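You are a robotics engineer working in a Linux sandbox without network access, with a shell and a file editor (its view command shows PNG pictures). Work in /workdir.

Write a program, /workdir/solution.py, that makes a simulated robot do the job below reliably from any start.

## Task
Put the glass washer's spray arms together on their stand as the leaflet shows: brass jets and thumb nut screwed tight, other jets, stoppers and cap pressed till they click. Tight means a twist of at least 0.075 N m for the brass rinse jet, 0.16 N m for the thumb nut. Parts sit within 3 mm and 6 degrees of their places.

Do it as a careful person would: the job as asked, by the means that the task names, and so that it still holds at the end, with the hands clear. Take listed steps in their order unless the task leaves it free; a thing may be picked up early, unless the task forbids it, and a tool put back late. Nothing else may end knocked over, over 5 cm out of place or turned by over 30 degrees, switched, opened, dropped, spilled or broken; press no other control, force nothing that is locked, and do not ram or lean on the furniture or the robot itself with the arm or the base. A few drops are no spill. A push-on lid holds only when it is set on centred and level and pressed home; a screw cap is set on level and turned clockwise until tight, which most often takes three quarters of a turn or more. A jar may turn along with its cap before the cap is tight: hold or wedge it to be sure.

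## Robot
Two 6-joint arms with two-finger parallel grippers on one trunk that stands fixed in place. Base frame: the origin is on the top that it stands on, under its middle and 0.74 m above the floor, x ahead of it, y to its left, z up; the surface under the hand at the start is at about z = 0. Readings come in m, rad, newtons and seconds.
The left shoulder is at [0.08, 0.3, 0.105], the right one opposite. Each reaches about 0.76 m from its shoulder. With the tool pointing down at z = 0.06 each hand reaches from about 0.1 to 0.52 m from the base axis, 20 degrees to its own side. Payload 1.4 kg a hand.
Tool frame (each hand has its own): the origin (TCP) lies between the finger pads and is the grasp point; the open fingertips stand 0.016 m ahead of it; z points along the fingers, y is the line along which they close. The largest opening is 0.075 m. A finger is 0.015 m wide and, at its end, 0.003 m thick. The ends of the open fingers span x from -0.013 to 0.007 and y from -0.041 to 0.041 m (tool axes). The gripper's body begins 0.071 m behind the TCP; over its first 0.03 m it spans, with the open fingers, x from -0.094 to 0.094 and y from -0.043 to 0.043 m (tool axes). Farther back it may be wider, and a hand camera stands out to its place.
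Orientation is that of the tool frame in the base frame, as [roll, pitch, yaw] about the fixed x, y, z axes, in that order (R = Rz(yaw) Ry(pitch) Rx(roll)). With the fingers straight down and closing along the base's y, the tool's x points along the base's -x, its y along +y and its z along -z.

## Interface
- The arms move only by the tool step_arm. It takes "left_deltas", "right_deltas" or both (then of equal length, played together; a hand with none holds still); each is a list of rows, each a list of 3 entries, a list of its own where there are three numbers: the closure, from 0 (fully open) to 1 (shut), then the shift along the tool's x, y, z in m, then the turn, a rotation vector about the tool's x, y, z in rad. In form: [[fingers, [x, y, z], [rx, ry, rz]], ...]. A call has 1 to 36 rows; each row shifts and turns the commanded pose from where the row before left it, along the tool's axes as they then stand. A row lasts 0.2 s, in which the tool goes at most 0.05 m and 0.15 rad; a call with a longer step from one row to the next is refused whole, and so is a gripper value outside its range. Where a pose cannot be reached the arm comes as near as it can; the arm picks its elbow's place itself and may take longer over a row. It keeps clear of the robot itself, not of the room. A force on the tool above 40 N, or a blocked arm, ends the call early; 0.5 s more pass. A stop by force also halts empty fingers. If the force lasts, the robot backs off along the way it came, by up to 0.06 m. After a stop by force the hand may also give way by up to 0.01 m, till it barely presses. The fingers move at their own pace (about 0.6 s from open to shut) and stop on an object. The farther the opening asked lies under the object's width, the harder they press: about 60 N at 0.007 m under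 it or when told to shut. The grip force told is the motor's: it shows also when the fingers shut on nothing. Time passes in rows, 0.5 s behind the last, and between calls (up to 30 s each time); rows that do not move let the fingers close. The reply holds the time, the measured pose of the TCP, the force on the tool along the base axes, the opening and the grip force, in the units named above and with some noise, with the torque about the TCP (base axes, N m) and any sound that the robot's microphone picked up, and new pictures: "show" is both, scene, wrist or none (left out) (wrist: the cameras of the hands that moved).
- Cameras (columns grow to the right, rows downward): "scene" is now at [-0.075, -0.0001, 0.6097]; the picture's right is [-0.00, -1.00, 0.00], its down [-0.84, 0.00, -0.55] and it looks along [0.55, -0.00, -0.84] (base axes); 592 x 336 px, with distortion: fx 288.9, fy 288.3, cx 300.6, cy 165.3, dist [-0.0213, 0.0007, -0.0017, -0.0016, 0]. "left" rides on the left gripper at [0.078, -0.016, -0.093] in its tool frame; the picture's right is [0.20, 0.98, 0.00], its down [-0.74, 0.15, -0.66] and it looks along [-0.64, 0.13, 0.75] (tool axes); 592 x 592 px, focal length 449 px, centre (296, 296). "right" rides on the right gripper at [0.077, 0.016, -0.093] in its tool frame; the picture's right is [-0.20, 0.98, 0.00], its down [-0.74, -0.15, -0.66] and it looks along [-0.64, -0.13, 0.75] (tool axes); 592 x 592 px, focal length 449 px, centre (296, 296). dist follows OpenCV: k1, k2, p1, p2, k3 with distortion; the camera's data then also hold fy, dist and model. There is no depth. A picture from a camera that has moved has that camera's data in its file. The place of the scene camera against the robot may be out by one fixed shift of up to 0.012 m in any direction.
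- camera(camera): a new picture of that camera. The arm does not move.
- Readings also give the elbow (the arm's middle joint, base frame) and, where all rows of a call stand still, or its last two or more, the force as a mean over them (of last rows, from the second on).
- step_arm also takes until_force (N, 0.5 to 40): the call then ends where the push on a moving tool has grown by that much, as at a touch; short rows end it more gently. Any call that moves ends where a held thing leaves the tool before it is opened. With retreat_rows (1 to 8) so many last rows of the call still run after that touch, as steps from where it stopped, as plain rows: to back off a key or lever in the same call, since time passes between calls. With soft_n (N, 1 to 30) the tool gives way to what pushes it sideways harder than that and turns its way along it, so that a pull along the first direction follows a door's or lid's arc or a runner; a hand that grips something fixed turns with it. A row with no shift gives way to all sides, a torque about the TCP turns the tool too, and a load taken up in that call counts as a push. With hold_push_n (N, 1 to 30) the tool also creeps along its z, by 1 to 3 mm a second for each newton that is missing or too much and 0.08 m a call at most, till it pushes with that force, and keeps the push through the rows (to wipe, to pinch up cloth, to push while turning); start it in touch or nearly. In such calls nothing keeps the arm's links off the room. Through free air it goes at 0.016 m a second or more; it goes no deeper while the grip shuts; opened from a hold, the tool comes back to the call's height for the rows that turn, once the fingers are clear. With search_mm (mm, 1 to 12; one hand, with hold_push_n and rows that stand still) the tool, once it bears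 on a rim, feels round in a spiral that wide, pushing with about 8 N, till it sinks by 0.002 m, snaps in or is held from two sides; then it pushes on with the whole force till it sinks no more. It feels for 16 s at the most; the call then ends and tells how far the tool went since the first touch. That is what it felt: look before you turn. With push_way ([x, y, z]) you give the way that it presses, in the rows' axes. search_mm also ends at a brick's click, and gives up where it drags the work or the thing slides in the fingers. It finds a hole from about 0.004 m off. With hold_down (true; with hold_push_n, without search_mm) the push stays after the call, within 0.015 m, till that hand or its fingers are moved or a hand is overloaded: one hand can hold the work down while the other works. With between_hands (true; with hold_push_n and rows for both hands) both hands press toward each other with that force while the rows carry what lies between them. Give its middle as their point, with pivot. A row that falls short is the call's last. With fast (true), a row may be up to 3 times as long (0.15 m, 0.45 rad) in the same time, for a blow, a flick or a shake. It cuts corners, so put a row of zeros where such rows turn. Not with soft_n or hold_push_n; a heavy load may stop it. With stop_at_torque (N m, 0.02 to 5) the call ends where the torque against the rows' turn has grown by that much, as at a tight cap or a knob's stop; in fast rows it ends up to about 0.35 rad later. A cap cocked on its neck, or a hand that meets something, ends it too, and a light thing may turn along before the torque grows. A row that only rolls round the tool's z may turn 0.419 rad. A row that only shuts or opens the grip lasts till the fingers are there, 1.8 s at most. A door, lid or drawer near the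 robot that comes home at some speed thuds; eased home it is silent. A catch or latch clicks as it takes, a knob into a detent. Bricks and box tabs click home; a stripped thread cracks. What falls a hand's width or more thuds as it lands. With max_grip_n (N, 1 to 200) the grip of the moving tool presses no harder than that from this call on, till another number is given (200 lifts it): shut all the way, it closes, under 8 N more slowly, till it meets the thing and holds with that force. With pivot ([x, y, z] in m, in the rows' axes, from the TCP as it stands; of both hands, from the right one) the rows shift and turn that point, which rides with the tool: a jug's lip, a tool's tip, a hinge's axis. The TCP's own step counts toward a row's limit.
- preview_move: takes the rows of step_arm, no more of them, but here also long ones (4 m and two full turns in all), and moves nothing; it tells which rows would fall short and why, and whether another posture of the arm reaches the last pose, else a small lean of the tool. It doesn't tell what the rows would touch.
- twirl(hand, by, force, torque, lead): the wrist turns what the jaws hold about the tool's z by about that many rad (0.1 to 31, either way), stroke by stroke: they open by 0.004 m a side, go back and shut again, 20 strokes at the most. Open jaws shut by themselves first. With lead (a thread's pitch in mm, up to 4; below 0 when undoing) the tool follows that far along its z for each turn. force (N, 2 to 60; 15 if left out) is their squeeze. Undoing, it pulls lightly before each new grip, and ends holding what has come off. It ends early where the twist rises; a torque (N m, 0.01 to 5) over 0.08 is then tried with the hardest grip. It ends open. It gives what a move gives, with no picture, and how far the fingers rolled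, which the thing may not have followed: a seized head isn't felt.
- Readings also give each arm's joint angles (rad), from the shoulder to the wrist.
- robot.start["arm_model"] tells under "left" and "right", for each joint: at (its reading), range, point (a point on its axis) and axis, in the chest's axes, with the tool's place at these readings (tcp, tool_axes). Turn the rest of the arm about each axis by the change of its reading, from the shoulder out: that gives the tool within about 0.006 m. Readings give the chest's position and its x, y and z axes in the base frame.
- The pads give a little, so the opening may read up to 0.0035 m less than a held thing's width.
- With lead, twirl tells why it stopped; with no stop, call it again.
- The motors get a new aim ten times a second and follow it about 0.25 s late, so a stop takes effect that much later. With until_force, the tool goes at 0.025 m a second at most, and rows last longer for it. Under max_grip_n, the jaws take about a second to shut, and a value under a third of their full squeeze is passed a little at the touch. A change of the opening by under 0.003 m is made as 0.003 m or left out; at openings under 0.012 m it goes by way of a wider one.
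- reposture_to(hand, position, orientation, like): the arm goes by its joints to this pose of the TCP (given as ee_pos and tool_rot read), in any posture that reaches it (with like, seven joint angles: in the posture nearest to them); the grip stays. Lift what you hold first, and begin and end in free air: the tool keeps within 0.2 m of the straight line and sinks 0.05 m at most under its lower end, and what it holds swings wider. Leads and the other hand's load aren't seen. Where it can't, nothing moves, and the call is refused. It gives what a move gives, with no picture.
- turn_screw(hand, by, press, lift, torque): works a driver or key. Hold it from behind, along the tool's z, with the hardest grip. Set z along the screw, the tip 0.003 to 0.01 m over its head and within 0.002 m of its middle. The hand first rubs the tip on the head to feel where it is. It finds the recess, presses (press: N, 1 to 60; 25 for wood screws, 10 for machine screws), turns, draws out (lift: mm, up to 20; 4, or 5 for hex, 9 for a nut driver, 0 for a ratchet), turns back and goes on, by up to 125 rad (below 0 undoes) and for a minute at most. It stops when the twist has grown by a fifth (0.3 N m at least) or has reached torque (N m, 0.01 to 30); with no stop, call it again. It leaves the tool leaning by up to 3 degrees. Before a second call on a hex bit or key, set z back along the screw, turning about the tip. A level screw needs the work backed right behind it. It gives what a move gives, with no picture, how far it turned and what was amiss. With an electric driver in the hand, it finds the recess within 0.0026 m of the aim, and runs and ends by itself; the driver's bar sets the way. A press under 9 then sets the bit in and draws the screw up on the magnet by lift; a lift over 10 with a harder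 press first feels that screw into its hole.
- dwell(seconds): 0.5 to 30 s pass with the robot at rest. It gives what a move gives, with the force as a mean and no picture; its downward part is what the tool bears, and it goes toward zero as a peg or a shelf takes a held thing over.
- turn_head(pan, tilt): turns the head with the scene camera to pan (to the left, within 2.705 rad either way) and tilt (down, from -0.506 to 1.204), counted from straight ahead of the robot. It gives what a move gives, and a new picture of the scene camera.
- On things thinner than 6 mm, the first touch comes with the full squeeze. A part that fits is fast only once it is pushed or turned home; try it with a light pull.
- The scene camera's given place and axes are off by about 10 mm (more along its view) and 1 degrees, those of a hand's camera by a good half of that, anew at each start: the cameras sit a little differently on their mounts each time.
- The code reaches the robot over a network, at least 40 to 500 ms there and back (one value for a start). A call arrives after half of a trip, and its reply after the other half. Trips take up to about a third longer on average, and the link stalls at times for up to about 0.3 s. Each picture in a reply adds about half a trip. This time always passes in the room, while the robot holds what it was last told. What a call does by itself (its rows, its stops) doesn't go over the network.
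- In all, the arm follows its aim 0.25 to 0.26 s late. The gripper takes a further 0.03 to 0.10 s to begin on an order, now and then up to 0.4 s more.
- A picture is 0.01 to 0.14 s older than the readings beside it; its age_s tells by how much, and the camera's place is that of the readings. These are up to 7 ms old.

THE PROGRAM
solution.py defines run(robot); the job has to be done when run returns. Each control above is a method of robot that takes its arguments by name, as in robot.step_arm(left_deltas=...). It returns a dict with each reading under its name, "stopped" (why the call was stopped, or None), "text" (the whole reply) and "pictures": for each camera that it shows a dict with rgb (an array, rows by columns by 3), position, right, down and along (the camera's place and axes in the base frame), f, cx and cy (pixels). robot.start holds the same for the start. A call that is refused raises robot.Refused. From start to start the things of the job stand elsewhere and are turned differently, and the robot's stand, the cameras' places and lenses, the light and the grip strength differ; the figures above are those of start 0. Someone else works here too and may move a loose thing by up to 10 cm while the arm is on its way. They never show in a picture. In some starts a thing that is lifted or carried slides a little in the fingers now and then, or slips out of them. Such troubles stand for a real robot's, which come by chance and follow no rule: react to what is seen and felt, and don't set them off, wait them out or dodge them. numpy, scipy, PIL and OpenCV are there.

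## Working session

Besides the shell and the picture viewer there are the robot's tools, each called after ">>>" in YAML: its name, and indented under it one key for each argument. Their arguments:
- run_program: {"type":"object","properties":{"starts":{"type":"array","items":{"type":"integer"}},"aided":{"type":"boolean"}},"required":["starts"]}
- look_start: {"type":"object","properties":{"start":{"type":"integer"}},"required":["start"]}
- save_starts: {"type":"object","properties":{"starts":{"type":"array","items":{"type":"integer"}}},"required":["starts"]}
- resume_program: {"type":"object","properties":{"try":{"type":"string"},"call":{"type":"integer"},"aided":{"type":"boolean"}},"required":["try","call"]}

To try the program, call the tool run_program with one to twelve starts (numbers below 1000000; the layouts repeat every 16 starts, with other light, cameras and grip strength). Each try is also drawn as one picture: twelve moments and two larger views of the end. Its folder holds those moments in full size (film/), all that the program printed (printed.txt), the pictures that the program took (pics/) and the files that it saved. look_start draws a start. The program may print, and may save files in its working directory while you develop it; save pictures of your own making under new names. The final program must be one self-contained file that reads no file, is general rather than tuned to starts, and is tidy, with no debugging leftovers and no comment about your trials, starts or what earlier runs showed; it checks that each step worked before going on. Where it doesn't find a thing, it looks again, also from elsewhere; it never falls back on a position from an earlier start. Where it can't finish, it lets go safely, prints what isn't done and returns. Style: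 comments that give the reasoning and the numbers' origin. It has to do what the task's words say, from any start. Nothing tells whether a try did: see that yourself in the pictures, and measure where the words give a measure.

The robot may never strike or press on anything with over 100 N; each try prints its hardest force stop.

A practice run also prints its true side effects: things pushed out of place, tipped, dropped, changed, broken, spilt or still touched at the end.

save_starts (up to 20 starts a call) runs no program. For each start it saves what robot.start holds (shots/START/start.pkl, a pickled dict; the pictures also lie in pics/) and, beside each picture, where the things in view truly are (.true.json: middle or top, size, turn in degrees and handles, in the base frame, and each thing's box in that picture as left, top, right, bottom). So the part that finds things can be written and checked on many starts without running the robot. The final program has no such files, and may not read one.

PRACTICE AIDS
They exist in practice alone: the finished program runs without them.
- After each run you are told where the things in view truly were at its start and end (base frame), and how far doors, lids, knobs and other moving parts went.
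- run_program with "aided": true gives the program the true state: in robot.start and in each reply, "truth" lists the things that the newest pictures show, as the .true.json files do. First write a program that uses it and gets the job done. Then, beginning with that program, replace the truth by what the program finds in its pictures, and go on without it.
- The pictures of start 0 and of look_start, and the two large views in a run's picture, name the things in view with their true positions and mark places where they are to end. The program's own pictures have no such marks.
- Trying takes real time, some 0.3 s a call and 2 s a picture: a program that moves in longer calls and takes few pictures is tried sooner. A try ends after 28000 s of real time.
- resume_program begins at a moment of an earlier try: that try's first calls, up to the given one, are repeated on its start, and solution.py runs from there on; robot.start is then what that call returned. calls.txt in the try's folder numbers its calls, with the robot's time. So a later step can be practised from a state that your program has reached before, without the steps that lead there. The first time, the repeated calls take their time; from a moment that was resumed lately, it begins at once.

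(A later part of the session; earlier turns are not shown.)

```bash
cd /workdir && cat src/30* src/40* 
```

```text
# ---------------------------------------------------------------- finding a body in a picture

def sample(image, uv):
    """The image at sub-pixel places; zero outside it."""
    flat = uv.reshape(-1, 2).astype(np.float32)
    padded = np.vstack([flat, np.zeros((-len(flat) % 1024 + 1024, 2), np.float32)]).reshape(-1, 1024, 2)
    values = cv2.remap(image, padded, None, cv2.INTER_LINEAR).reshape((-1,) + image.shape[2:])
    return values[:len(flat)].reshape(uv.shape[:-1] + image.shape[2:])


def edge_weight(contrast):
    """0 to 1. Grain and soft shadows change the brightness by under 3 % a pixel, true edges by over 10 %."""
    return contrast ** 2 / (contrast ** 2 + .045 ** 2)


def agreement(field, normals):
    """From 1 where the edge field runs as the normals say to -1 where it crosses them."""
    u, v = np.moveaxis(normals, -1, 0)
    return field[..., 0] * (u * u - v * v) + field[..., 1] * 2 * u * v


def camera_pose(picture):
    axes = np.array([picture['right'], picture['down'], picture['along']]).T
    return frame(rot(turn_of(axes)), picture['position'])


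class Fit:
    """Where a body was found.

    info and pull are the normal equations of the edges alone about `pose`; `count` edge points should have
    shown, and `score` is the share of them that did.
    """

    def __init__(self, pose, info=np.zeros((6, 6)), pull=np.zeros(6), score=0, count=0):
        self.pose, self.info, self.pull, self.score, self.count = pose, info, pull, score, count


class View:
    """One picture, its camera's pose, and which of its pixels are free of the hand."""

    def __init__(self, picture):
        self.rgb, self.f, self.pose = picture['rgb'], picture['f'], camera_pose(picture)
        self.centre = np.array([picture['cx'], picture['cy']]) - .5
        if 'dist' in picture:
            lens = [np.array([[self.f, 0, self.centre[0]], [0, fy, self.centre[1]], [0, 0, 1]])
                    for fy in (picture['fy'], self.f)]
            self.rgb = cv2.undistort(self.rgb, lens[0], np.array(picture['dist'], float), None, lens[1])
        self.smooth = cv2.GaussianBlur(self.rgb.astype(np.float32), (0, 0), .8)
        self.free = np.pad(np.ones(np.subtract(self.rgb.shape[:2], 6), np.float32), 3)
        self.fields = {}

    @property
    def eye(self):
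        return self.pose[:3, 3]

    def project(self, points):
        local = (points - self.eye) @ self.pose[:3, :3]
        return self.centre + self.f * local[..., :2] / np.maximum(local[..., 2:], MM)

    def scale(self, points):
        """Pixels per metre at these points."""
        return self.f / np.maximum((points - self.eye) @ self.pose[:3, 2], MM)

    def ground(self, uv, height):
        """Where the rays of these pixels come down to a height; rays that don't end far away."""
        rays = np.concatenate([(uv - self.centre) / self.f, np.ones_like(uv[..., :1])], -1) @ self.pose[:3, :3].T
        return self.eye + rays * ((height - self.eye[2]) / np.minimum(rays[..., 2], -1e-3))[..., None]

    def shows(self, points):
        return sample(self.free, self.project(points)) > .99

    def colours(self):
        """Hue and shade of each pixel, as Part gives them. White is the brightest of what is nearly grey."""
        logs = np.log(self.smooth + 3)
        grey = logs[self.free > 0][::17]
        grey = grey[np.ptp(grey, axis=1) <= max(.35, np.percentile(np.ptp(grey, axis=1), 10))]
        logs = logs - np.median(grey[grey[:, 1] >= np.percentile(grey[:, 1], 75)], 0)
        return logs @ np.array([[1, 0, 0], [-1, -1, 1], [0, 1, 0]], np.float32)

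    def silhouette(self, things, grow=0):
        mask = np.zeros(self.free.shape, np.uint8)
        for thing in things:
            for shape in thing.kind.shapes:
                corners = apply(thing.pose, shape.corners)
                corners = self.project(corners[(corners - self.eye) @ self.pose[:3, 2] > 10 * MM])
                if len(corners):
                    cv2.fillConvexPoly(mask, cv2.convexHull(corners.round().astype(np.int32)), 1)
        return cv2.dilate(mask, np.ones((2 * grow + 1,) * 2, np.uint8)) > 0

    def field(self, blur):
        """The direction of the edges as (cos, sin) of twice their normal's angle, scaled by their weight."""
        if blur not in self.fields:
            if blur:
                self.fields[blur] = cv2.GaussianBlur(self.field(0), (0, 0), blur) * np.hypot(1, blur / 1.5)
            else:
                gx, gy = (cv2.Sobel(self.smooth, cv2.CV_32F, *d) / 8 for d in ((1, 0), (0, 1)))
                double = np.dstack([(gx * gx - gy * gy).sum(2), (2 * gx * gy).sum(2)])
                power = norm(double, axis=2) + 1e-6
                weight = edge_weight(np.sqrt(power) / (self.smooth.mean(2) + 25))
                self.fields[0] = double * (weight * self.free / power)[..., None]
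        return self.fields[blur]

    def edges(self, body, M, gap, others):
        """Points about `gap` pixels apart on the edges that neither the hand nor other things hide."""
        step = gap * norm(apply(M, body.middle) - self.eye) / self.f
        points, ways = body.outline(apply(inv(M), self.eye), step)
        placed = apply(M, points)
        seen = self.shows(placed)
        for other in others:
            seen[seen] = ~other.hides(placed[seen], self.eye)
        return points[seen], ways[seen]

    def draw(self, points, ways, M):
        """Where a body's edge points lie in the room and in the picture, and their normals in the picture."""
        placed = apply(M, points)
        uv = self.project(placed)
        return placed, uv, unit(self.project(apply(M, points + ways * 1e-4)) - uv)[..., ::-1] * [-1, 1]

    def seek(self, uv, normals, reach):
        """How many pixels along each normal the nearest clear edge lies, and that edge's weight."""
        steps = np.arange(-reach - 2, reach + 2.1, .5)
        line = uv[:, None] + steps[:, None] * normals[:, None]
        side = (normals[:, ::-1] * [1.5, -1.5])[:, None]
        profile = sum(sample(self.smooth, line + k * side) for k in (-1, 0, 1)) / 3
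        slope = norm(profile[:, 2:] - profile[:, :-2], axis=2)
        before, here, after = slope[:, :-2], slope[:, 1:-1], slope[:, 2:]
        free = cv2.erode(sample(self.free, line), np.ones((1, 7), np.uint8))[:, 2:-2] > .99
        contrast = here / (profile.mean(2)[:, 2:-2] + 25)
        weight = edge_weight(contrast) * ((here >= before) & (here > after) & free)
        place = steps[2:-2] + .25 * np.clip((before - after) / np.minimum(before - 2 * here + after, -1e-9), -1, 1)
        best = np.arange(len(uv)), (weight * contrast ** .25 * np.exp(-(steps[2:-2] / reach) ** 2)).argmax(1)
        found = sample(self.field(0), uv + place[best][:, None] * normals)
        return place[best], weight[best] * np.clip(agreement(unit(found), normals), 0, 1) ** 2

    def rates(self, points, normals, M):
        """Pixels that each point moves along its normal per shift and turn of the body."""
        local = (points - self.eye) @ self.pose[:3, :3]
        g = np.c_[normals, -(normals * local[:, :2]).sum(1) / local[:, 2]] * self.f / local[:, 2:]
        g = g @ self.pose[:3, :3].T
        return np.c_[g, np.cross(points - M[:3, 3], g)]

    def fit(self, body, M, doubt, prior=None, reaches=(5, 3, 2, 2), gap=4, others=()):
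        """Draws the body from M onto the picture's edges; it is expected at `prior` with covariance `doubt`."""
        prior, hold = M if prior is None else prior, inv(doubt)
        for reach in reaches:
            points, uv, normals = self.draw(*self.edges(body, M, gap, others), M)
            if len(points) < 8:
                return Fit(M)
            miss, weight = self.seek(uv, normals, reach)
            J, astray, step = self.rates(points, normals, M), offset(M, prior), np.zeros(6)
            for width in reach / np.arange(1, 5):
                w = weight / (1 + ((miss - J @ step) / width) ** 2) ** 2
                info = J.T @ (J * w[:, None])
                step = np.linalg.solve(info + hold, J.T @ (w * miss) - hold @ astray)
            M, miss = nudge(M, step), miss - J @ step
        return Fit(M, info, J.T @ (w * miss), np.mean(weight * np.exp(-.5 * miss ** 2)), len(miss))

    def match(self, points, ways, poses, blur):
        """A quick measure of how many of these edge points lie on the picture's edges, for many poses."""
        _, uv, normals = self.draw(points, ways, poses)
        return agreement(sample(self.field(blur), uv), normals).sum(-1)

    def find(self, body, prior, doubt, gap=4, others=()):
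        """Like fit, for any doubt: random poses are first bred towards the edges, from blurred to sharp."""
        points, ways = self.edges(body, prior, gap, others)
        if len(points) < 8:
            return Fit(prior)
        points, ways = points[::1 + len(points) // 120], ways[::1 + len(points) // 120]
        J = self.rates(*self.draw(points, ways, prior)[::2], prior)
        mean, cover, hold, rng = np.zeros(6), doubt, inv(doubt), np.random.default_rng(0)
        for _ in range(5):
            blur = np.sqrt(((J @ cover) * J).sum(1).mean()) / 3
            if blur < .8:
                break
            steps = rng.multivariate_normal(mean, 1.5 * cover, int(np.clip(200 * blur, 200, 1500)), method='eigh')
            merit = self.match(points, ways, nudge(prior, steps), min(round(blur), 6))
            best = steps[np.argsort(((steps @ hold) * steps).sum(1) / 10 - merit)[:len(steps) // 100 + 10]]
            mean, cover = best[:6].mean(0), np.cov(best.T) + .02 * cover
        return self.fit(body, nudge(prior, mean), doubt, prior, gap=gap, others=others)


# ---------------------------------------------------------------- an arm's joints

JOINTS = [0, 1, 3, 4, 5, 6]  # the third of the seven readings is a joint that these arms don't have


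def angle_about(axis, a, b):
    """The turn about the axis that takes a towards b."""
    return np.arctan2(np.cross(a, b) @ axis, (a * b).sum(-1) - (a @ axis) * (b @ axis))


class Chain:
    """An upright joint, three parallel ones, and two whose axes cross in the wrist."""

    def __init__(self, start, hand):
        model, chest = start['arm_model'][hand], np.array(start['chest position'])
        self.at, self.range = (np.array(model[key])[JOINTS] for key in ('at', 'range'))
        self.points, self.axes = np.array(model['point'])[JOINTS] + chest, unit(np.array(model['axis'])[JOINTS])
        self.rest = frame(rot(turn_of(np.array(model['tool_axes']).T)), model['tcp'] + chest)
        self.twists = frame(np.cross(np.eye(3), self.axes[:, None]), np.cross(self.points, self.axes))
        self.twists[:, 3, 3] = 0
        self.wrist = self.points[5] + self.axes[5] * ((self.points[4] - self.points[5]) @ self.axes[5])

    def turns(self, q):
        d = (q - self.at)[..., None, None]
        return np.moveaxis(np.eye(4) + np.sin(d) * self.twists + (1 - np.cos(d)) * (self.twists @ self.twists), -3, 0)

    def tool(self, q, bends=(np.eye(4),) * 7):
        """The tool's pose; bends are small displacements before each joint and before the tool."""
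        M = bends[6] @ self.rest
        for bend, turn in zip(bends[5::-1], self.turns(q)[::-1]):
            M = bend @ turn @ M
        return M

    def rates(self, q):
        """How the tool moves per displacement before each joint and before the tool, and per turn of each joint."""
        links = [np.eye(4), *itertools.accumulate(self.turns(q), np.matmul)]
        tcp = apply(links[6], self.rest[:3, 3])
        per_bend = np.array([lever(tcp - apply(link, point)) @ np.kron(np.eye(2), link[:3, :3])
                             for link, point in zip(links, [*self.points, self.rest[:3, 3]])])
        return per_bend, np.einsum('jab,jb->aj', per_bend[:6, :, 3:], self.axes)

    def joints(self, M):
        """The joint angles for one tool pose or for many; not a number where the arm is too short."""
        (up, across, _, _, sway, roll), (foot, shoulder, elbow, knuckle) = self.axes, self.points[:4]
        move = M @ inv(self.rest)
        wrist = move[..., :3, :3] @ self.wrist + move[..., :3, 3]
        d0 = angle_about(up, np.cross(across, UP), wrist - foot)
        back = rot(-d0[..., None] * up)
        R, wrist = back @ move[..., :3, :3], (back @ (wrist - foot)[..., None])[..., 0] + foot
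        lean = angle_about(sway, across, roll)
        d4 = np.sign(lean) * np.arccos(np.clip(R @ roll @ across, -1, 1)) - lean
        pitch = angle_about(across, rot(d4[..., None] * sway) @ roll, R @ roll)
        d5 = angle_about(roll, (rot(pitch[..., None] * across) @ sway)[..., None, :] @ R, sway)[..., 0]
        reach = wrist - rot(pitch[..., None] * across) @ (self.wrist - knuckle) - shoulder
        upper, fore = elbow - shoulder, knuckle - elbow
        cosine = ((reach ** 2).sum(-1) - upper @ upper - fore @ fore) / (2 * norm(upper) * norm(fore))
        d2 = np.arccos(np.where(np.abs(cosine) < 1, cosine, np.nan)) - angle_about(across, upper, fore)
        d1 = angle_about(across, upper + rot(np.nan_to_num(d2)[..., None] * across) @ fore, reach)
        q = self.at + np.stack([d0, d1, d2, pitch - d1 - d2, d4, d5], -1)
        middle = self.range.mean(1)
        return (q - middle + np.pi) % (2 * np.pi) - np.pi + middle

    def slack(self, q):
        """How far the nearest joint is from its stop; below zero where the pose is out of reach."""
        return np.nan_to_num(np.minimum(q - self.range[:, 0], self.range[:, 1] - q).min(-1), nan=-1)
```

```bash
cd /workdir && cat src/50* src/70*
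```

```text
# ---------------------------------------------------------------- moving an arm

class Setback(Exception):
    """A step went wrong in a way that a new attempt may put right."""


class Arm:
    """One arm: its readings, the estimate of how far they are off, and moves that allow for friction.

    `error` holds a small displacement before each joint and before the tool (7 x 6), half of each joint's
    backlash (6), and what is left over near the present posture (6).
    """

    def __init__(self, robot, hand):
        self.robot, self.hand, self.chain = robot, hand, Chain(robot.start, hand)
        self.side = 1 if hand == 'left' else -1
        self.error = np.r_[np.zeros(42), 4e-3, np.zeros(11)]
        self.correct(0)
        self.friction = np.array([4, 13, 13, 9, 9, 9]) * 1e-3  # rad by which a moving joint trails its command
        self.drag, self.play = np.zeros(6), np.zeros(6)  # -1 to 1: where each joint is in that lag and its backlash
        self.opening, self.held, self.q = .075, None, None
        self.read(robot.start)
        self.looked_from = self.q
        view = View(robot.start['pictures'][hand])
        self.told_mount, self.mount = inv(self.chain.tool(self.q)) @ view.pose, self.find_mount(view)
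        eye = self.mount[:3, 3] / MM + [4, 0, -12]
        self.lens = Block(list(itertools.product((-17, 17), repeat=3)) @ self.mount[:3, :3].T + eye)
        self.rod = Block([end + corner for end in (eye, np.array([-18, 0, -115]))
                          for corner in itertools.product((-6, 6), repeat=3)])

    def doubt(self):
        """2 mm and 0.6 degrees a link and 1.2 degrees a joint add up to the 2 to 6 degrees told for the tool."""
        links = [spread(2, .6) + np.outer(*[np.r_[0, 0, 0, axis]] * 2) * .02 ** 2 for axis in self.chain.axes]
        return block_diag(*links, spread(2, .6), np.eye(6) * 2e-3 ** 2, LOCAL_DOUBT)

    def correct(self, change):
        self.error = self.error + change
        places = frame(p=[*self.chain.points, self.chain.rest[:3, 3]])
        self.bends = nudge(places, self.error[:42].reshape(7, 6) + np.outer(np.arange(7) == 6, self.error[48:]))
        self.bends = self.bends @ inv(places)

    def rates(self):
        """How the camera moves with each entry of `error`."""
        per_bend, per_joint = self.chain.rates(self.q)
        return lever(self.camera[:3, 3] - self.pose[:3, 3]) @ np.hstack([*per_bend, -per_joint * self.play, per_bend[6]])

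    def find_mount(self, view):
        """The camera's true place on the hand, from where the edges of the open fingers show."""
        wires = Body([Wire((np.array(line) + [0, self.width / 2 / MM, 0]) * [1, side, 1])
                      for line in (FINGER_SIDE, FINGER_BACK) for side in (1, -1)])
        told = self.chain.tool(self.q)
        doubt = lever(told[:3, 3] - view.eye) @ spread(4, .45) @ lever(told[:3, 3] - view.eye).T
        fits = [view.fit(wires, nudge(told, np.r_[view.pose[:3, :2] @ shift * MM, 0, 0, 0]), doubt, told,
                         reaches=(12, 8, 5, 3, 2, 2)) for shift in itertools.product((-5, 0, 5), repeat=2)]
        return inv(max(fits, key=lambda fit: fit.score).pose) @ view.pose

    def read(self, reply):
        told = frame(Rotation.from_euler('xyz', reply[self.hand + '_tool_rot']).as_matrix(), reply[self.hand + '_ee_pos'])
        q = self.chain.joints(told)
        if self.q is not None:
            self.play = np.clip(self.play + (q - self.q) / 4e-3, -1, 1)
        self.q, self.reply = q, reply
        self.width, self.force = reply[self.hand + '_width'], np.array(reply[self.hand + '_wrist_force'])

    @property
    def angles(self):
        """The joints' angles beyond their backlash."""
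        return self.q - self.error[42:48] * self.play

    @property
    def pose(self):
        return self.pose_at(self.angles)

    @property
    def camera(self):
        return self.pose @ self.mount

    def pose_at(self, angles):
        return self.chain.tool(angles, self.bends)

    def angles_for(self, M):
        """The joint angles at which the tool truly has this pose, or these poses."""
        q = self.chain.joints(M @ inv(self.pose) @ self.chain.tool(self.angles))
        for _ in range(3):
            q = np.where(np.isnan(q), self.angles, q)
            q = self.chain.joints(M @ inv(self.pose_at(q)) @ self.chain.tool(q))
        return q

    def fingers(self):
        return [Thing(body, self.pose @ frame(p=side * self.width / 2 * EY)) for body, side in zip(FINGERS, (1, -1))]

    def call(self, control, **arguments):
        self.read(getattr(self.robot, control)(**arguments))
        return self.reply

    def play_rows(self, steps, **options):
        """Plays steps given as poses in the tool's axes. Returns why they ended early, if they did."""
        closure = float(np.clip(1 - self.opening / .075, 0, 1))
        rows = [[closure, step[:3, 3].tolist(), turn_of(step[:3, :3]).tolist()] for step in steps]
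        for first in range(0, len(rows), 36):
            reply = self.call('step_arm', **{self.hand + '_deltas': rows[first:first + 36]}, **options)
            short = [key for key in reply if 'out of reach' in key]
            if reply['stopped'] or short:
                self.drag = np.zeros(6)
                return reply['stopped'] or short[0]

    def steps_along(self, path, pace):
        """Rows that lead through a list of joint angles at `pace` metres a row, and the joints' lag after them.

        The joints stick until their command is some way ahead, so each is commanded that much farther in
        the direction it is going.
        """
        aims, drag = [self.q + self.friction * self.drag], self.drag
        for before, after in zip([self.angles, *path], path):
            moving = np.abs(after - before) > 1e-4
            drag = np.where(moving, np.sign(after - before), drag)
            aims.append(np.where(moving, after + (self.friction + self.error[42:48]) * drag, aims[-1]))
        poses = self.chain.tool(np.array(aims))
        moves = norm(offset(poses[1:], poses[:-1]).reshape(-1, 2, 3), axis=2)
        rows = np.r_[0, np.cumsum(np.maximum(moves[:, 0] / pace, moves[:, 1] / np.minimum(.135, 5 * pace)) + 1e-6)]
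        times = np.linspace(0, rows[-1], int(rows[-1]) + 2)
        poses = self.chain.tool(np.array([np.interp(times, rows, joint) for joint in np.transpose(aims)]).T)
        return list(inv(poses[:-1]) @ poses[1:]), drag

    def follow(self, path, pace=.015, still=0, **options):
        steps, self.drag = self.steps_along(path, pace)
        return self.play_rows(steps + [np.eye(4)] * still, **options)

    def line(self, goal):
        """Joint angles along the straight way to a pose."""
        way = offset(goal, self.pose)
        return self.angles_for(nudge(self.pose, np.outer(np.linspace(0, 1, int(norm(way[:3]) / .01) + 2)[1:], way)))

    def move(self, goal, **options):
        path = self.line(goal)
        if self.chain.slack(path).min() < .012:
            raise Setback('a pose is out of reach')
        trouble = self.follow(path, **options)
        if trouble:
            raise Setback(trouble)

    def settle(self, goal, point, tolerance, tries=4):
        """Brings a point of the tool to where it would be at the goal. Only the three large joints move."""
        for _ in range(tries):
            miss = apply(goal, point) - apply(self.pose, point)
            if norm(miss / tolerance) < 1:
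                return True
            rates = (lever(self.pose[:3, :3] @ point) @ self.chain.rates(self.q)[1])[:3, :3]
            change = np.linalg.solve(rates, miss)
            change[norm(rates * change / np.reshape(tolerance, (-1, 1)), axis=0) < .4] = 0
            self.follow([self.angles + np.r_[change, 0, 0, 0]], still=1)
        return norm((apply(goal, point) - apply(self.pose, point)) / tolerance) < 1

    def set_opening(self, opening, **options):
        self.opening = opening
        self.play_rows([np.eye(4)], **options)

    def picture(self):
        """A new picture. The joints may have crept since the last reading; its camera's place tells how far."""
        picture = self.robot.camera(camera=self.hand)['pictures'][self.hand]
        self.q = self.chain.joints(camera_pose(picture) @ inv(self.told_mount))
        return picture

    def gaps(self, poses, opening, points, floor, load=None):
        """For each tool pose, how far the hand and its load keep from these points, and from the floor.

        The pieces far from the finger tips are less well placed, so they count as a little larger.
        """
        pieces = [(shape, frame(p=side * opening / 2 * EY), margin) for finger, side in zip(FINGERS, (1, -1))
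                  for shape, margin in zip(finger.shapes, (0, 1.5 * MM, 4 * MM))]
        pieces += [(shape, np.eye(4), 4 * MM) for shape in (RAIL.shapes[0], MOTOR, self.lens, self.rod)]
        if load:
            pieces.append((load.kind.hull, load.pose, 0))
        local = ((points - poses[:, None, :3, 3]) @ poses[:, :3, :3]).astype(np.float32).transpose(2, 0, 1).copy()
        gap, height = np.full(len(poses), 30 * MM), np.full(len(poses), 1.)
        for shape, M, margin in pieces:
            corners = apply(M, shape.corners)
            placed = apply(poses, corners)
            height = np.minimum(height, (placed[..., 2] - floor(placed, .01 * (margin > 0) + .003)).min(1) - margin)
            near = np.ones(local.shape[1:], bool)
            for axis, low, high in zip(local, corners.min(0) - 25 * MM, corners.max(0) + 25 * MM):
                near &= (axis > low) & (axis < high)
            planes = shape.planes @ inv(M)
            np.minimum.at(gap, near.nonzero()[0], (planes[:, :3] @ local[:, near] + planes[:, 3:]).max(0) - margin)
        return gap, height


# ---------------------------------------------------------------- looking, reaching and grasping

DOWN = np.diag([-1., 1, -1])
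PAD = np.array([1.5, 0, 11]) * MM  # the middle of the pads, 5 mm short of their tips
LEANS = np.arange(-170, 181, 10) * DEG
SPINS = np.arange(24) * 15 * DEG
ROOM = 10 * MM  # by which the fingers open wider than a part


def attitude(yaw, lean):
    """The tool's axes: straight down, leant so that the camera sinks, and turned about the upright."""
    return rot(np.multiply.outer(yaw, UP)) @ rot(np.multiply.outer(lean, -EY)) @ DOWN


def holds(kind):
    """Each lean and grip height for this kind of part, and the tool's poses on the part for them at each spin."""
    leans, grips = np.array(list(itertools.product(LEANS, kind.grips))).T
    R = attitude(SPINS, leans[:, None])
    return leans, grips, frame(R, grips[:, None, None] * UP - R @ PAD)


class Hands:
    """Both arms at work in the world: safe travel, search, and picking and putting parts."""

    def __init__(self, robot):
        self.robot, self.arms = robot, [Arm(robot, hand) for hand in ('right', 'left')]
        self.world, self.busy = World(self.arms), None

    def look(self, arm, search=False):
        view = self.world.take_in(arm, arm.picture())
        if search:
            self.world.search(view)
        return view

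    @staticmethod
    def parked(arm):
        """High, and turned out to its own side, where it is in the way of neither hand nor scene camera."""
        return np.array([-1.05, .05, 1.3, 1.25, np.pi / 2, 0])

    def begin(self):
        """Finds the furniture, and calibrates each arm on the stand, which has the clearest edges."""
        for arm in self.arms:
            high = arm.angles - [0, .3, 0, 0, 0, 0]
            arm.follow(np.vstack([np.linspace(arm.angles, high, 8), np.linspace(high, self.parked(arm), 30)]), .04)
        self.world.locate_furniture(self.robot.turn_head(pan=0, tilt=.88)['pictures']['scene'])
        for arm in self.arms[::-1]:
            away = self.world.stand.pose[:3, 3] - arm.chain.points[0]
            for short, swing, roll in (.05, 0, 0), (.09, -.2 * arm.side, -.7 * arm.side), (.02, .15 * arm.side, 0):
                azimuth = np.arctan2(away[1], away[0]) + swing
                place = arm.chain.points[0] * [1, 1, 0] + (norm(away[:2]) - short) * heading(azimuth) + .19 * UP
                poses = frame(rot(np.outer(np.arange(10, 50, 5) * DEG, np.cross(heading(azimuth), UP)))
                              @ attitude(azimuth + roll, 0), place)
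                self.travel(arm, poses[np.argmax(arm.chain.slack(arm.angles_for(poses)) > .1)])
                self.look(arm)

    def travel(self, arm, goal, opening=None):
        """Goes to a pose, or to joint angles, by the shortest of some ever higher ways that is clear."""
        if self.busy not in (None, arm):
            other, self.busy = self.busy, None
            self.travel(other, self.parked(other) + [.6 + .45 * other.side, 0, 0, 0, 0, 0])
        self.busy = arm
        end = arm.angles_for(goal) if goal.ndim > 1 else goal
        if arm.chain.slack(end) < .012:
            raise Setback('a pose is out of reach')
        points = self.world.obstacles(arm.pose_at(np.linspace(arm.angles, end, 9))[:, :3, 3], detail=0)

        def upwards(q, height):
            path = arm.angles_for(raised(arm.pose_at(q), np.arange(0, height + 1e-6, .01)))
            return np.vstack([q, path[np.cumprod(arm.chain.slack(path) > .03) > 0][1:]])

        ways = []
        for rise, fall, swing in itertools.product((0, .04, .1), (0, .04, .1), (0, .12, .25, .4, .6)):
            out, back = upwards(arm.angles, rise), upwards(end, fall)[::-1]
            share = np.linspace(0, 1, 26)[1:-1, None]
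            middle = out[-1] + (back[0] - out[-1]) * (3 - 2 * share) * share ** 2
            middle[:, 1] -= swing * np.sin(np.pi * share[:, 0]) ** .7  # the shoulder lifts the whole arm
            ways.append((rise + fall + .6 * swing, np.vstack([out, middle, back])[1:]))
        best = None
        for length, path in sorted(ways, key=lambda way: way[0]):
            poses = arm.pose_at(np.vstack([arm.angles, path]))
            gap = np.minimum(*arm.gaps(poses, max(arm.width, opening or 0), points, self.world.floor, arm.held))
            gone = np.r_[0, np.cumsum(norm(np.diff(poses[:, :3, 3], axis=0), axis=1))]
            wanted = np.minimum(20 * MM, np.minimum(gap[0] + .1 * gone, gap[-1] + .1 * (gone[-1] - gone)) - 2 * MM)
            lack = max(0, (wanted - gap).max())
            if best is None or lack < best[0]:
                best = lack, path, gap
            if not lack:
                break
        lack, path, gap = best
        if lack and gap[1:-1].min() < min(0, gap[0], gap[-1]) - 2 * MM:
            raise Setback('no way is clear')
        arm.opening = arm.opening if opening is None else opening
        trouble = arm.follow(path, np.clip(1.6 * np.minimum(gap[1:], gap[:-1]), .014, .044))
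        if trouble:
            raise Setback(trouble)

    def explore(self, found, near=None, looks=24):
        """Looks over the table until found() holds, each time from where most is to be seen that wasn't yet."""
        world = self.world
        cells = np.mgrid[-.05:.66:.02, -.8:.5:.02, .01:.02].reshape(3, -1).T
        if near is None:
            apart = np.min([norm(np.maximum(np.abs(cells - board.pose[:3, 3])[:, :2] - BOARD_HALF, 0), axis=1)
                            for board in world.boards], 0)
        else:
            apart = norm(cells - near, axis=1)
        worth = 1 / (1 + (apart / .06) ** 4)
        worth[cKDTree(world.obstacles(cells, world.loose() + [world.stand], 0)).query(cells)[0] < .02] *= .05
        options = []
        for arm in self.arms:
            grid = np.array([(azimuth * DEG, *reach, roll) for azimuth in range(-90, 91, 15) for roll in (0, -1.7, 1.7)
                             for reach in ((.2, 0), (.26, 0), (.32, .1), (.39, .25), (.46, .45))])
            azimuth, radius, lean, roll = grid.T
            poses = frame(rot(lean[:, None] * np.cross(heading(azimuth), UP)) @ attitude(azimuth + roll, 0),
                          arm.chain.points[0] * [1, 1, 0] + radius[:, None] * heading(azimuth) + .14 * UP)
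            q = arm.angles_for(poses)
            gap = arm.gaps(poses, .075, world.obstacles(poses[:, :3, 3], detail=0), world.floor)[0]
            view = View(self.robot.start['pictures'][arm.hand])
            view.pose = arm.camera
            view.free[view.silhouette([Thing(body, arm.pose @ frame(p=side * .0375 * EY))
                                       for body, side in zip(FINGERS, (1, -1))] + [Thing(RAIL, arm.pose)], 22)] = 0
            view.free[:22] = view.free[-22:] = view.free[:, :22] = view.free[:, -22:] = 0
            for k in np.flatnonzero((arm.chain.slack(q) > .06) & (gap > .02)):
                view.pose = poses[k] @ arm.mount
                options.append((arm, q[k], view.shows(cells) & (view.scale(cells) > 1350)))
        for _ in range(looks):
            if found():
                return True
            k = np.argmax([worth @ seen / (2 + norm((q - arm.angles) * [1.5, 1, 1, 0, 1, 1]) + 3 * (arm is not self.busy))
                           for arm, q, seen in options])
            arm, q, seen = options.pop(k)
            try:
                self.travel(arm, q, .075)
            except Setback:
                continue
            self.look(arm, search=True)
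            worth[seen] *= .06
        return found()
```

```bash
cd /workdir && cat src/60* dev/tail.py dev/exp.py dev/util.py dev/d3.py dev/d1.py build.sh
```

```text
# ---------------------------------------------------------------- what is where

LOCAL_DOUBT = spread(.6, .15)  # of a hand's pose, what a calibration of the links leaves unexplained
FIT_DOUBT = spread(.25, .1)  # of a fitted pose, from the errors of the shapes themselves
ON_TABLE = spread((15, 15, .2), (.05, .05, 4))
INVENTORY = {RING: 3, WASH_ARM: 1, SLEEVE: 1, RINSE_ARM: 1, BLUE_JET: 4, ORANGE_JET: 2, STOPPER: 2, BRASS_JET: 4,
             NUT: 1, CAP: 1}


class Head:
    """The scene camera, as an owner of errors like an arm."""

    def __init__(self, picture):
        self.camera = camera_pose(picture)

    def correct(self, change):
        self.camera = nudge(self.camera, change)

    def rates(self):
        return np.eye(6)


class World:
    """One Kalman filter over the errors of the cameras' poses and the poses of all things.

    Whatever a picture shows thus both locates that thing and calibrates the arm that took the picture.
    """

    def __init__(self, arms):
        self.arms, self.cover, self.slots, self.built = arms, np.zeros((0, 0)), {}, []
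        for arm in arms:
            self.enter(arm, arm.doubt())

    @property
    def things(self):
        return [owner for owner in self.slots if isinstance(owner, Thing)]

    def loose(self, kind=None):
        return [thing for thing in self.things
                if isinstance(thing.kind, Part) and kind in (None, thing.kind) and thing not in self.built]

    def enter(self, owner, doubt):
        self.slots[owner] = np.arange(len(doubt)) + len(self.cover)
        self.cover = block_diag(self.cover, doubt)
        return owner

    def forget(self, thing):
        gone = self.slots.pop(thing)
        self.cover = np.delete(np.delete(self.cover, gone, 0), gone, 1)
        self.slots = {owner: slot - 6 * (slot[0] > gone[0]) for owner, slot in self.slots.items()}

    def sight(self, view, thing):
        """How the thing's pose as the camera sees it depends on the filter's state."""
        H = np.zeros((6, len(self.cover)))
        H[:, self.slots[view.owner]] = -lever(thing.pose[:3, 3] - view.eye) @ view.owner.rates()
        if thing in self.slots:
            H[:, self.slots[thing]] = np.eye(6)
        return H

    def in_front(self, view, point, radius, but=None):
        """The things that may hide something of a ball."""
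        way = point - view.eye
        return [thing for thing in self.things if thing is not but and not norm(
            np.cross(thing.middle - view.eye, unit(way))) > thing.kind.radius + radius]

    def observe(self, view, thing, least=.3):
        """Fits a known thing and, if that share of its edges is there, learns from it. Returns the fit."""
        H = self.sight(view, thing)
        doubt = H @ self.cover @ H.T + FIT_DOUBT
        others = self.in_front(view, thing.middle, thing.kind.radius, thing)
        fit = view.find(thing.kind, thing.pose, doubt, 3 + 2 * (thing.kind.radius > .05), others)
        if fit.score > least:
            gain = self.cover @ H.T @ inv(np.eye(6) + fit.info @ doubt)
            change = gain @ (fit.info @ offset(fit.pose, thing.pose) + fit.pull)
            self.cover -= gain @ fit.info @ H @ self.cover
            self.cover = (self.cover + self.cover.T) / 2
            for owner, slot in self.slots.items():
                owner.correct(change[slot])
            view.pose = view.owner.camera
        return fit

    def locate_furniture(self, picture):
        """Finds the large things in a picture of the scene camera, each by trying it all over its end of the table."""
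        view = View(picture)
        view.owner = self.enter(Head(picture), spread(10, 1))

        def locate(body, xs, ys, yaws):
            places = np.array(list(itertools.product(np.arange(*xs, 6 * MM), np.arange(*ys, 6 * MM), [0])))
            found = []
            for R in rot(np.outer(np.arange(*yaws, 3) * DEG, UP)):
                points, ways = view.edges(body, frame(R, places.mean(0)), 4, ())
                merit = view.match(points[::1 + len(points) // 90], ways[::1 + len(points) // 90], frame(R, places), 1)
                found.append((merit.max() / len(points[::1 + len(points) // 90]), frame(R, places[merit.argmax()])))
            fits = [view.fit(body, M, spread((5, 5, 8), (.7, .7, 2)), gap=3)
                    for _, M in sorted(found, key=lambda pair: -pair[0])[:5]]
            best = max(fits, key=lambda fit: fit.score)
            x, y, yaw = *best.pose[:2, 3], np.arctan2(best.pose[1, 0], best.pose[0, 0])
            thing = self.enter(Thing(body, frame(rot(yaw * UP), (x, y, 0))), ON_TABLE)
            thing.score = self.observe(view, thing, .2).score
            return thing

        self.stand = locate(STAND, (.18, .46), (-.28, .1), (0, 180))
        self.boards = [locate(ARM_BOARD, (.24, .42), (.12, .38), (-15, 16)),
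                       locate(JET_BOARD, (.24, .42), (-.53, -.28), (-15, 16))]
        self.tub = locate(TUB, (.2, .4), (.42, .66), (-6, 7))
        self.leaflet = locate(LEAFLET, (.44, .6), (-.22, .12), (-9, 10))

    def floor(self, points, margin=0):
        """The height of the table or board under these points."""
        on = [(np.abs(apply(inv(board.pose), points)[..., :2]) < BOARD_HALF + margin).all(-1) for board in self.boards]
        return np.any(on, 0) * BOARD_TOP

    def obstacles(self, around, but=(), detail=.05):
        """Points on all that a hand working about these places could meet; they lie closer near the first."""
        around = np.reshape(around, (-1, 3))
        things = [thing for thing in self.things if thing not in (*but, *self.boards)] + self.fixtures() + ROBOT
        points = []
        for thing in things:
            few = apply(thing.pose, thing.kind.few_dots)
            points.append(few)
            if norm(few - around[0], axis=1).min() < detail:
                points.append(thing.dots[norm(thing.dots - around[0], axis=1) < detail])
        points = np.vstack(points)
        return points[(points[:, 2] > 3 * MM) & (cKDTree(around).query(points)[0] < .25)]

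    def fixtures(self):
        return [Thing(body, board.pose) for body, board in zip((ARM_FIXTURES, JET_FIXTURES), self.boards)]

    def take_in(self, arm, picture):
        """Learns from a picture of this hand's camera about every known thing in it."""
        # What the calibration leaves unexplained changes smoothly with the posture.
        kept = min(.97, np.exp(-norm(arm.q - arm.looked_from) / .6))
        local, arm.looked_from = self.slots[arm][48:], arm.q
        self.cover[local] *= kept
        self.cover[:, local] *= kept
        self.cover[np.ix_(local, local)] += (1 - kept ** 2) * LOCAL_DOUBT
        arm.correct(np.r_[np.zeros(48), (kept - 1) * arm.error[48:]])
        view = View(picture)
        view.owner, view.pose, view.fits = arm, arm.camera, {}
        hand = arm.fingers() + [Thing(RAIL, arm.pose)]
        if arm.held:
            self.check_hold(view, arm)
            hand.append(Thing(arm.held.kind, arm.pose @ arm.held.pose))
        view.free[view.silhouette(hand, 4)] = 0
        view.fields.clear()
        shown = {thing: view.shows(apply(thing.pose, thing.kind.dots[::7])).mean()
                 for thing in self.things if thing not in (self.tub, self.leaflet)}
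        for thing in sorted(shown, key=lambda thing: -shown[thing] * view.scale(thing.middle) * thing.kind.radius):
            if shown[thing] > .1 and view.scale(thing.middle) > (600 if thing.kind.radius > .05 else 1300):
                view.fits[thing] = self.observe(view, thing, .4 if thing.kind.radius > .05 else .5)
        return view

    @staticmethod
    def check_hold(view, arm):
        """Measures how the held part sits between the pads, where it may have slid or tipped since the last look."""
        held, turn = arm.held, np.kron(np.eye(2), arm.pose[:3, :3])
        fits = []
        for slide in spread((.3, .05, .3), (.2, 1, .2)), spread((3, .2, 3), (1, 8, 1)):
            doubt = turn @ (held.doubt + slide) @ turn.T
            fit = view.find(held.kind, arm.pose @ held.pose, doubt, 3 + 2 * (held.kind.radius > .05), arm.fingers())
            fits.append((fit.score - .06 * len(fits), fit, doubt))
        held.score, fit, doubt = max(fits, key=lambda entry: entry[0])
        if held.score > .3:
            held.pose, held.doubt = inv(arm.pose) @ fit.pose, turn.T @ inv(inv(doubt) + fit.info / 4) @ turn

    def seeds(self, view):
        """Places within the arms' reach where something round shows, the roundest first."""
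        uv = np.mgrid[:view.free.shape[1]:3, :view.free.shape[0]:3].T.astype(float)
        points = view.ground(uv, .015)
        scale = view.scale(points)
        reach = np.min([norm(points - arm.chain.points[0], axis=2) for arm in self.arms], 0)
        searched = (scale > 1150) & (reach < .62) & (view.free[::3, ::3] > 0)
        searched &= ~view.silhouette([self.tub, self.leaflet])[::3, ::3]
        angles, merit = np.arange(14) * 2 * np.pi / 14, np.zeros(scale.shape, np.float32)
        for radius in 7.5 * MM, 10.5 * MM, 15.5 * MM:
            circle = uv[searched, None] + radius * scale[searched, None, None] * heading(angles)[:, :2]
            found = sample(view.field(2), circle).reshape(len(circle), 28) @ heading(2 * angles)[:, :2].ravel() / 14
            merit[searched] = np.maximum(merit[searched], found)
        peaks = (merit > .34) & (merit == cv2.dilate(merit, np.ones((9, 9))))
        # A part lies on the bare table or a board; round patches of cloths and of the room have none about them.
        hue, shade = norm(view.colours[::3, ::3, :2], axis=2), view.colours[::3, ::3, 2]
        bare = ((hue < .12) & (shade > -.8) | (self.floor(view.ground(uv, 0)) > 0)).astype(np.float32)
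        circle = uv[peaks, None] + .022 * scale[peaks, None, None] * heading(angles)[:, :2]
        free = sample(view.free, circle)
        peaks[peaks] = (sample(bare, circle / 3) * free).sum(1) > .55 * free.sum(1)
        return points[peaks][np.argsort(-merit[peaks])]

    def rests(self, kind, view, uv):
        """The poses in which a part that shows about at this pixel may rest, each with its doubt."""
        flat, leaning = spread((3, 3, .3), (.5, .5, 12)), spread((3, 3, 2), (8, 8, 12))
        round_about = rot(np.outer(np.arange(12) * 30 * DEG, UP))
        spins = rot(np.outer([0, 20, 40] if kind is BRASS_JET else [0], DEG * UP))
        ways = [(R, flat) for R in spins]
        if kind not in (RING, SLEEVE, NUT):
            ways += [(R @ rot(np.pi * EY), flat) for R in spins]
        ways += [(R @ rot(np.pi / 2 * EY) @ rot(30 * DEG * UP), spread((3, 3, .5), (2, 2, 12)))
                 for R in round_about[:6 if kind in (RING, SLEEVE, NUT) else 12]]
        ways += [(R @ rot(22 * DEG * EY), leaning) for R in round_about[::2]]
        for floor in {float(self.floor(view.ground(uv, .015), margin)) for margin in (-.016, .016)}:
            for R, doubt in ways:
                height = floor - ((kind.dots - kind.middle) @ R[2]).min()
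                yield frame(R, view.ground(uv, height) - R @ kind.middle), doubt

    def rough_fits(self, kind, view, uv):
        """(merit, pose, doubt) for each way in which this kind could lie at the pixel; an arm has its hub there."""
        if kind in (WASH_ARM, RINSE_ARM):
            turns = rot(np.outer(np.arange(0, 180, 2) * DEG, UP))
            points, ways = kind.outline(.3 * UP, 8 * MM)
            for height in 0, .008, .0167:  # on the table, on a board, in its cradles
                poses = frame(turns, view.ground(uv, height + .02) - .02 * UP)
                merit = view.match(points, ways, poses, 2) / (view.shows(apply(poses, points)).sum(1) + 30)
                yield merit.max(), poses[merit.argmax()], spread((3, 3, 3), (4, 4, 3))
            return
        shifts = np.array(list(itertools.product(np.arange(-6, 7, 2), np.arange(-6, 7, 2), [0], [0], [0], [0]))) * MM
        for M, doubt in self.rests(kind, view, uv):
            points, ways = view.edges(kind, M, 5, ())
            merit = view.match(points, ways, nudge(M, shifts), 1) / (len(points) + 5)
            yield merit.max(), nudge(M, shifts[merit.argmax()]), doubt

    def identify(self, view, point, kinds, but=None):
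        """The part that best explains what shows about there, with its score, and the doubt of its resting pose."""
        uv, scale = view.project(point), view.scale(point)
        hue = np.median(sample(view.colours, uv + np.mgrid[-2:3, -2:3].T * 2.5 * MM * scale), (0, 1))[:2]
        H = self.sight(view, Thing(None, frame(p=point)))
        unsure = H @ self.cover @ H.T * np.outer(*[[0, 0, 1, 1, 1, 0]] * 2) + FIT_DOUBT
        rough = [(*entry, kind) for kind in kinds if norm(hue - kind.hue) < (.3 if kind.hue.any() else .45)
                 for entry in self.rough_fits(kind, view, uv)]
        best = Thing(None, None), None
        for merit, M, doubt, kind in sorted(rough, key=lambda entry: -entry[0])[:6]:
            if merit > .25:
                others = self.in_front(view, point, kind.radius, but)
                fit = view.find(kind, M, doubt + unsure, 3 + 2 * (kind.radius > .05), others)
                thing = Thing(kind, fit.pose)
                thing.score, thing.scale = fit.score * fit.count / (fit.count + 5), scale
                if thing.score > max(best[0].score, .45) and self.coloured_like(view, thing):
                    thing.pose = nudge(M, offset(fit.pose, M) * (np.diag(doubt) > [0, 0, 1e-6, .002, .002, 0]))
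                    best = thing, doubt
        return best

    @staticmethod
    def coloured_like(view, thing):
        dots = thing.dots
        dots = dots[view.shows(dots) & ~thing.hides(dots + unit(view.eye - dots) * MM, view.eye)]
        if len(dots) < 10:
            return False
        *hue, shade = np.median(sample(view.colours, view.project(dots)), 0)
        return norm(hue - thing.kind.hue) < .25 and thing.kind.shade[0] < shade < thing.kind.shade[1]

    def adopt(self, view, thing, doubt):
        """Enters a newly found part, unless a better one already fills its room; those that are worse go."""
        inside = thing.middle + (thing.dots - thing.middle) * .7
        rivals = [other for other in self.loose() if cKDTree(inside).query(
            other.middle + (other.dots - other.middle) * .7)[0].min() < 2.5 * MM]
        if all(other.score + other.kind.radius < thing.score + thing.kind.radius for other in rivals):
            for other in rivals:
                self.forget(other)
            view.fits[thing] = self.observe(view, self.enter(thing, doubt))

    def recheck(self, view, thing):
        """Tries all other ways that a known part could lie, and drops it if it isn't there."""
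        fit = view.fits[thing]
        score = fit.score * fit.count / (fit.count + 5)
        kinds = [kind for kind in INVENTORY if (kind.radius > .05) == (thing.kind.radius > .05)]
        new, doubt = self.identify(view, thing.middle, kinds, thing)
        if new.score > score + .04 or score < .42:
            self.forget(thing)
            if new.kind:
                self.adopt(view, new, doubt)
        else:
            thing.score, thing.scale = score, view.scale(thing.middle)

    def search(self, view):
        """Brings the list of loose parts up to date with this picture."""
        for thing in self.loose():
            if thing in view.fits and thing in self.slots and view.shows(thing.dots).mean() > .8:
                if view.fits[thing].score < (.7 if view.scale(thing.middle) > 1.2 * thing.scale else .35):
                    self.recheck(view, thing)
        seeds = self.seeds(view)
        for long in True, False:
            for point in seeds[:40]:
                taken = [thing for thing in self.things if thing not in self.boards and view.fits.get(thing)]
                kinds = [kind for kind in INVENTORY if (kind.radius > .05) == long
                         and not (long and any(thing.kind is kind for thing in self.things))]
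                beyond = view.ground(view.project(point), -.01)[None]
                if kinds and not any(thing.hides(beyond, view.eye)[0] or norm(thing.middle - point) < .012
                                     for thing in taken):
                    thing, doubt = self.identify(view, point, kinds)
                    if thing.score > .55:
                        self.adopt(view, thing, doubt)


# ---- development only
import pickle,io,time,os,sys,traceback
np.set_printoptions(suppress=True,linewidth=200,precision=2)
G=globals()
class Pk(pickle.Pickler):
    def persistent_id(s,o):
        if isinstance(o,Rec): return 'robot'
        if isinstance(o,(type,Body)):
            for n,x in G.items():
                if x is o and (isinstance(o,Body) or o.__module__==Body.__module__): return n
class Un(pickle.Unpickler):
    def persistent_load(s,n): return REC if n=='robot' else G[n]
class Rec:
    def __init__(s,robot): s.robot,s.start,s.Refused,s.n,s.log,s.t=robot,robot.start,robot.Refused,0,[],0
    def __getattr__(s,n):
        def f(**k):
            r=getattr(s.robot,n)(**k);s.n+=1;s.t=r.get('time',s.t);s.log.append((n,k,r))
            if r.get('stopped'): say('STOPPED',n,r['stopped'])
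            for key in r:
                if 'sound' in key or 'out of reach' in key: say('  >>',key,r[key])
            return r
        return f
def say(*a): print('[%d %.0fs c%.0f]'%(REC.n,REC.t,time.process_time()),*a,file=LOG,flush=True)
def save(job,name):
    with open('ck_%d_%s.pkl'%(REC.n,name.replace(' ','_')),'wb') as f: Pk(f).dump((job,REC.n,REC.start))
def load(path):
    job,REC.n,REC.start=Un(open(path,'rb')).load();return job
def overlay(v,things,k=1,gap=5):
    im=cv2.resize((255*(v.rgb[:,:,::-1]/255.)**.75).astype(np.uint8),None,fx=k,fy=k,interpolation=cv2.INTER_CUBIC)
    for t,col,oth in things:
        for p in v.draw(*v.edges(t.kind,t.pose,gap,oth),t.pose)[1]: cv2.circle(im,tuple((((p+.5)*k-.5)*8).astype(int)),7,col,-1,cv2.LINE_AA,3)
    return np.ascontiguousarray(im[::-1,::-1])
def nm(t): return getattr(t.kind,'name',None) or [n for n,x in G.items() if x is t.kind][0]
def desc(t): return '%s(%d,%d,%d t%d s%.2f)'%(nm(t),*t.middle*1000,np.degrees(np.arccos(np.clip(t.pose[2,2],-1,1))),t.score)
SC=np.array([1000]*3+[57.3]*3)
_look=Hands.look
def look(self,arm,search=False):
    p0=arm.pose_at(arm.angles);a0=arm.angles;before=set(self.world.things);v=_look(self,arm,search);w=self.world
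    o='look %s d=%s'%(arm.hand[0],(offset(arm.pose_at(a0),p0)*SC).round(1))+' '+' '.join('%s:%.2f'%(nm(t)[:5],f.score) for t,f in v.fits.items() if f.count and t.kind.radius>.05)
    if arm.held: h=arm.held;o+=' HELD %.2f p%s ax%s'%(h.score,(h.pose[:3,3]*1000).round(1),(h.pose[:3,2]).round(3))
    o+=''.join(' +'+desc(t) for t in w.things if t not in before)+''.join(' -'+desc(t) for t in before if t not in w.slots)
    say(o);free=v.free;v.free=np.ones_like(free)
    L=[(t,(0,255,0) if isinstance(t.kind,Part) else (0,0,255),w.in_front(v,t.middle,t.kind.radius,t)+arm.fingers()) for t in v.fits if t in w.slots]
    if arm.held: L.append((Thing(arm.held.kind,arm.pose@arm.held.pose),(0,255,255),arm.fingers()))
    im=overlay(v,L,1.5);v.free=free;cv2.putText(im,str(REC.n),(5,25),0,.9,(0,255,255),2);cv2.imwrite('v%03d.jpg'%REC.n,im);return v
Hands.look=look
def run(robot):
    global REC,LOG
    REC=Rec(robot);LOG=open('log.txt','w')
    try: experiment(REC)
    except Exception: traceback.print_exc(file=LOG);traceback.print_exc(limit=-2)
    finally:
        say('end');pickle.dump((REC.start,REC.log),open('log.pkl','wb'))
def experiment(robot):
    job=Hands(robot);w=job.world;job.begin();say([desc(t) for t in w.things]);save(job,'begun')
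    job.explore(lambda:all(len(w.loose(k))>=n for k,n in INVENTORY.items()),looks=16);save(job,'surveyed')
    say(' '.join(desc(t) for t in w.things))
import sys,pickle,time,glob;sys.path.insert(0,'/workdir/dev')
from lib import *
from crop import mont,crop
np.set_printoptions(suppress=True,linewidth=200,precision=2)
TR=pickle.load(open('/workdir/tmp/truth.pkl','rb'))
class Fake:
    def __init__(s,start): s.start=start
def overlay(v,things,k=1,gain=.7,flip=False,gap=5,box=None):
    im=cv2.resize((255*(v.rgb[:,:,::-1]/255.)**gain).astype(np.uint8),None,fx=k,fy=k,interpolation=cv2.INTER_CUBIC)
    for t in things:
        for p in v.draw(*v.edges(t.kind,t.pose,gap,()),t.pose)[1]: cv2.circle(im,tuple((((p+.5)*k-.5)*8).astype(int)),7,(0,255,0) if isinstance(t.kind,Part) else (0,0,255),-1,cv2.LINE_AA,3)
    if box is not None: im=im[int(box[1]*k):int(box[3]*k),int(box[0]*k):int(box[2]*k)]
    return np.ascontiguousarray(im[::-1,::-1] if flip else im)
def xyyaw(M): return '(%d,%d,%d)'%(M[0,3]*1000,M[1,3]*1000,np.degrees(np.arctan2(M[1,0],M[0,0])))
from d1 import *
def tilt(t): return np.degrees(np.arccos(np.clip(t.pose[2,2],-1,1)))
def report(st,w):
    T=[(NAME[k[1]],np.array(k[2]),t) for k,t in TR.items() if k[0]==st and k[1] in NAME]
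    sh=np.mean([b.pose[:3,3]-[k[2] for k in TR if k[0]==st and k[1]==n][0] for b,n in zip(w.boards,('arm board','jet board'))],0);sh[2]=0
    o=[];left=w.loose();sc=[]
    for k,c,t in T:
        m=[x for x in left if x.kind is k and norm(x.middle-sh-c)<.014]
        if not m: o.append('MISS %s(%d,%d t%d)'%(k.name,*c[:2]*1000,t['tilt']));continue
        left.remove(m[0]);sc.append(m[0].score)
        if abs(tilt(m[0])-t['tilt'])>7: o.append('TILT %s(%d,%d) %d/%d s%.2f'%(k.name,*c[:2]*1000,tilt(m[0]),t['tilt'],m[0].score))
    o+=['EXTRA %s(%d,%d t%d) s%.2f'%(x.kind.name,*(x.middle-sh)[:2]*1000,tilt(x),x.score) for x in left]
    print(st,'min %.2f med %.2f'%(min(sc),np.median(sc)),'; '.join(o))
if __name__=='__main__':
  for f in sys.argv[1:]:
    st,arms,w,pics=begin(f);out=[];t=time.time()
    R=[p for p in pics if p[1]=='right'];Lf=[p for p in pics if p[1]=='left']
    for i,h,r in R[4::-1]+R[5:]+Lf[2::-1]+Lf[3:]:
        a=arms[h];a.read(r);v=w.take_in(a,r['pictures'][h]);w.search(v)
        out.append(overlay(v,[x for x in v.fits if x in w.slots],.8,flip=True))
    print('%.1fs/pic'%((time.time()-t)/len(pics)),end=' ');report(st,w);sys.stdout.flush()
    mont(out[:12],4,f'tmp/s{st}.png')
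# replays survey logs; gathers colour and score statistics with the truth's labels
from util import *
NAME={'wash jet':BLUE_JET,'drive jet':ORANGE_JET,'spindle cap':CAP,'end stopper':STOPPER,'brass rinse jet':BRASS_JET,'bearing ring':RING,'spacer sleeve':SLEEVE,'thumb nut':NUT,'wash arm':WASH_ARM,'rinse arm':RINSE_ARM}
def begin(f):
    s,L=pickle.load(open(f,'rb'));st=int(f.split('start')[1].split('/')[0])
    arms={h:Arm(Fake(s),h) for h in('left','right')};w=World(list(arms.values()));w.locate_furniture(s['pictures']['scene'])
    w.tub.pose[:2,3]=w.boards[0].pose[:2,3]+[-.035,.28]
    pics=[(i,h,l[2]) for i,l in enumerate(L) for h in (l[2].get('pictures') or {}) if h!='scene' and h+'_ee_pos' in l[2]]
    return st,arms,w,pics
if __name__=='__main__':
  for f in sys.argv[1:]:
    st,arms,w,pics=begin(f);out=[]
    for i,h,r in pics:
        a=arms[h];a.read(r);t=time.time();p0=a.camera;v=w.take_in(a,r['pictures'][h]);t1=time.time();S=w.seeds(v)
        print(st,i,h,'%.2f %.2f'%(t1-t,time.time()-t1),offset(a.camera,p0)*([1000]*3+[57]*3),['%.2f/%d'%(f.score,f.count) for f in v.fits.values()],len(S))
        if len(out)<12:
            im=overlay(v,list(v.fits),.8)
            for p in v.project(S): cv2.circle(im,tuple((p*.8).astype(int)),5,(0,255,0),2)
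            out.append(im[::-1,::-1])
    print([xyyaw(t.pose) for t in w.things])
    mont(out,4,'tmp/m1.png')
#!/bin/sh
# ./build.sh: lib.py only; ./build.sh dev: solution.py = sections + dev/tail.py + dev/exp.py; ./build.sh final: sections only
cd /workdir; cat src/*.py > dev/lib.py
[ "$1" = final ] && cp dev/lib.py solution.py
[ "$1" = dev ] && cat dev/lib.py dev/tail.py dev/exp.py > solution.py
python3 -m py_compile dev/lib.py solution.py
```

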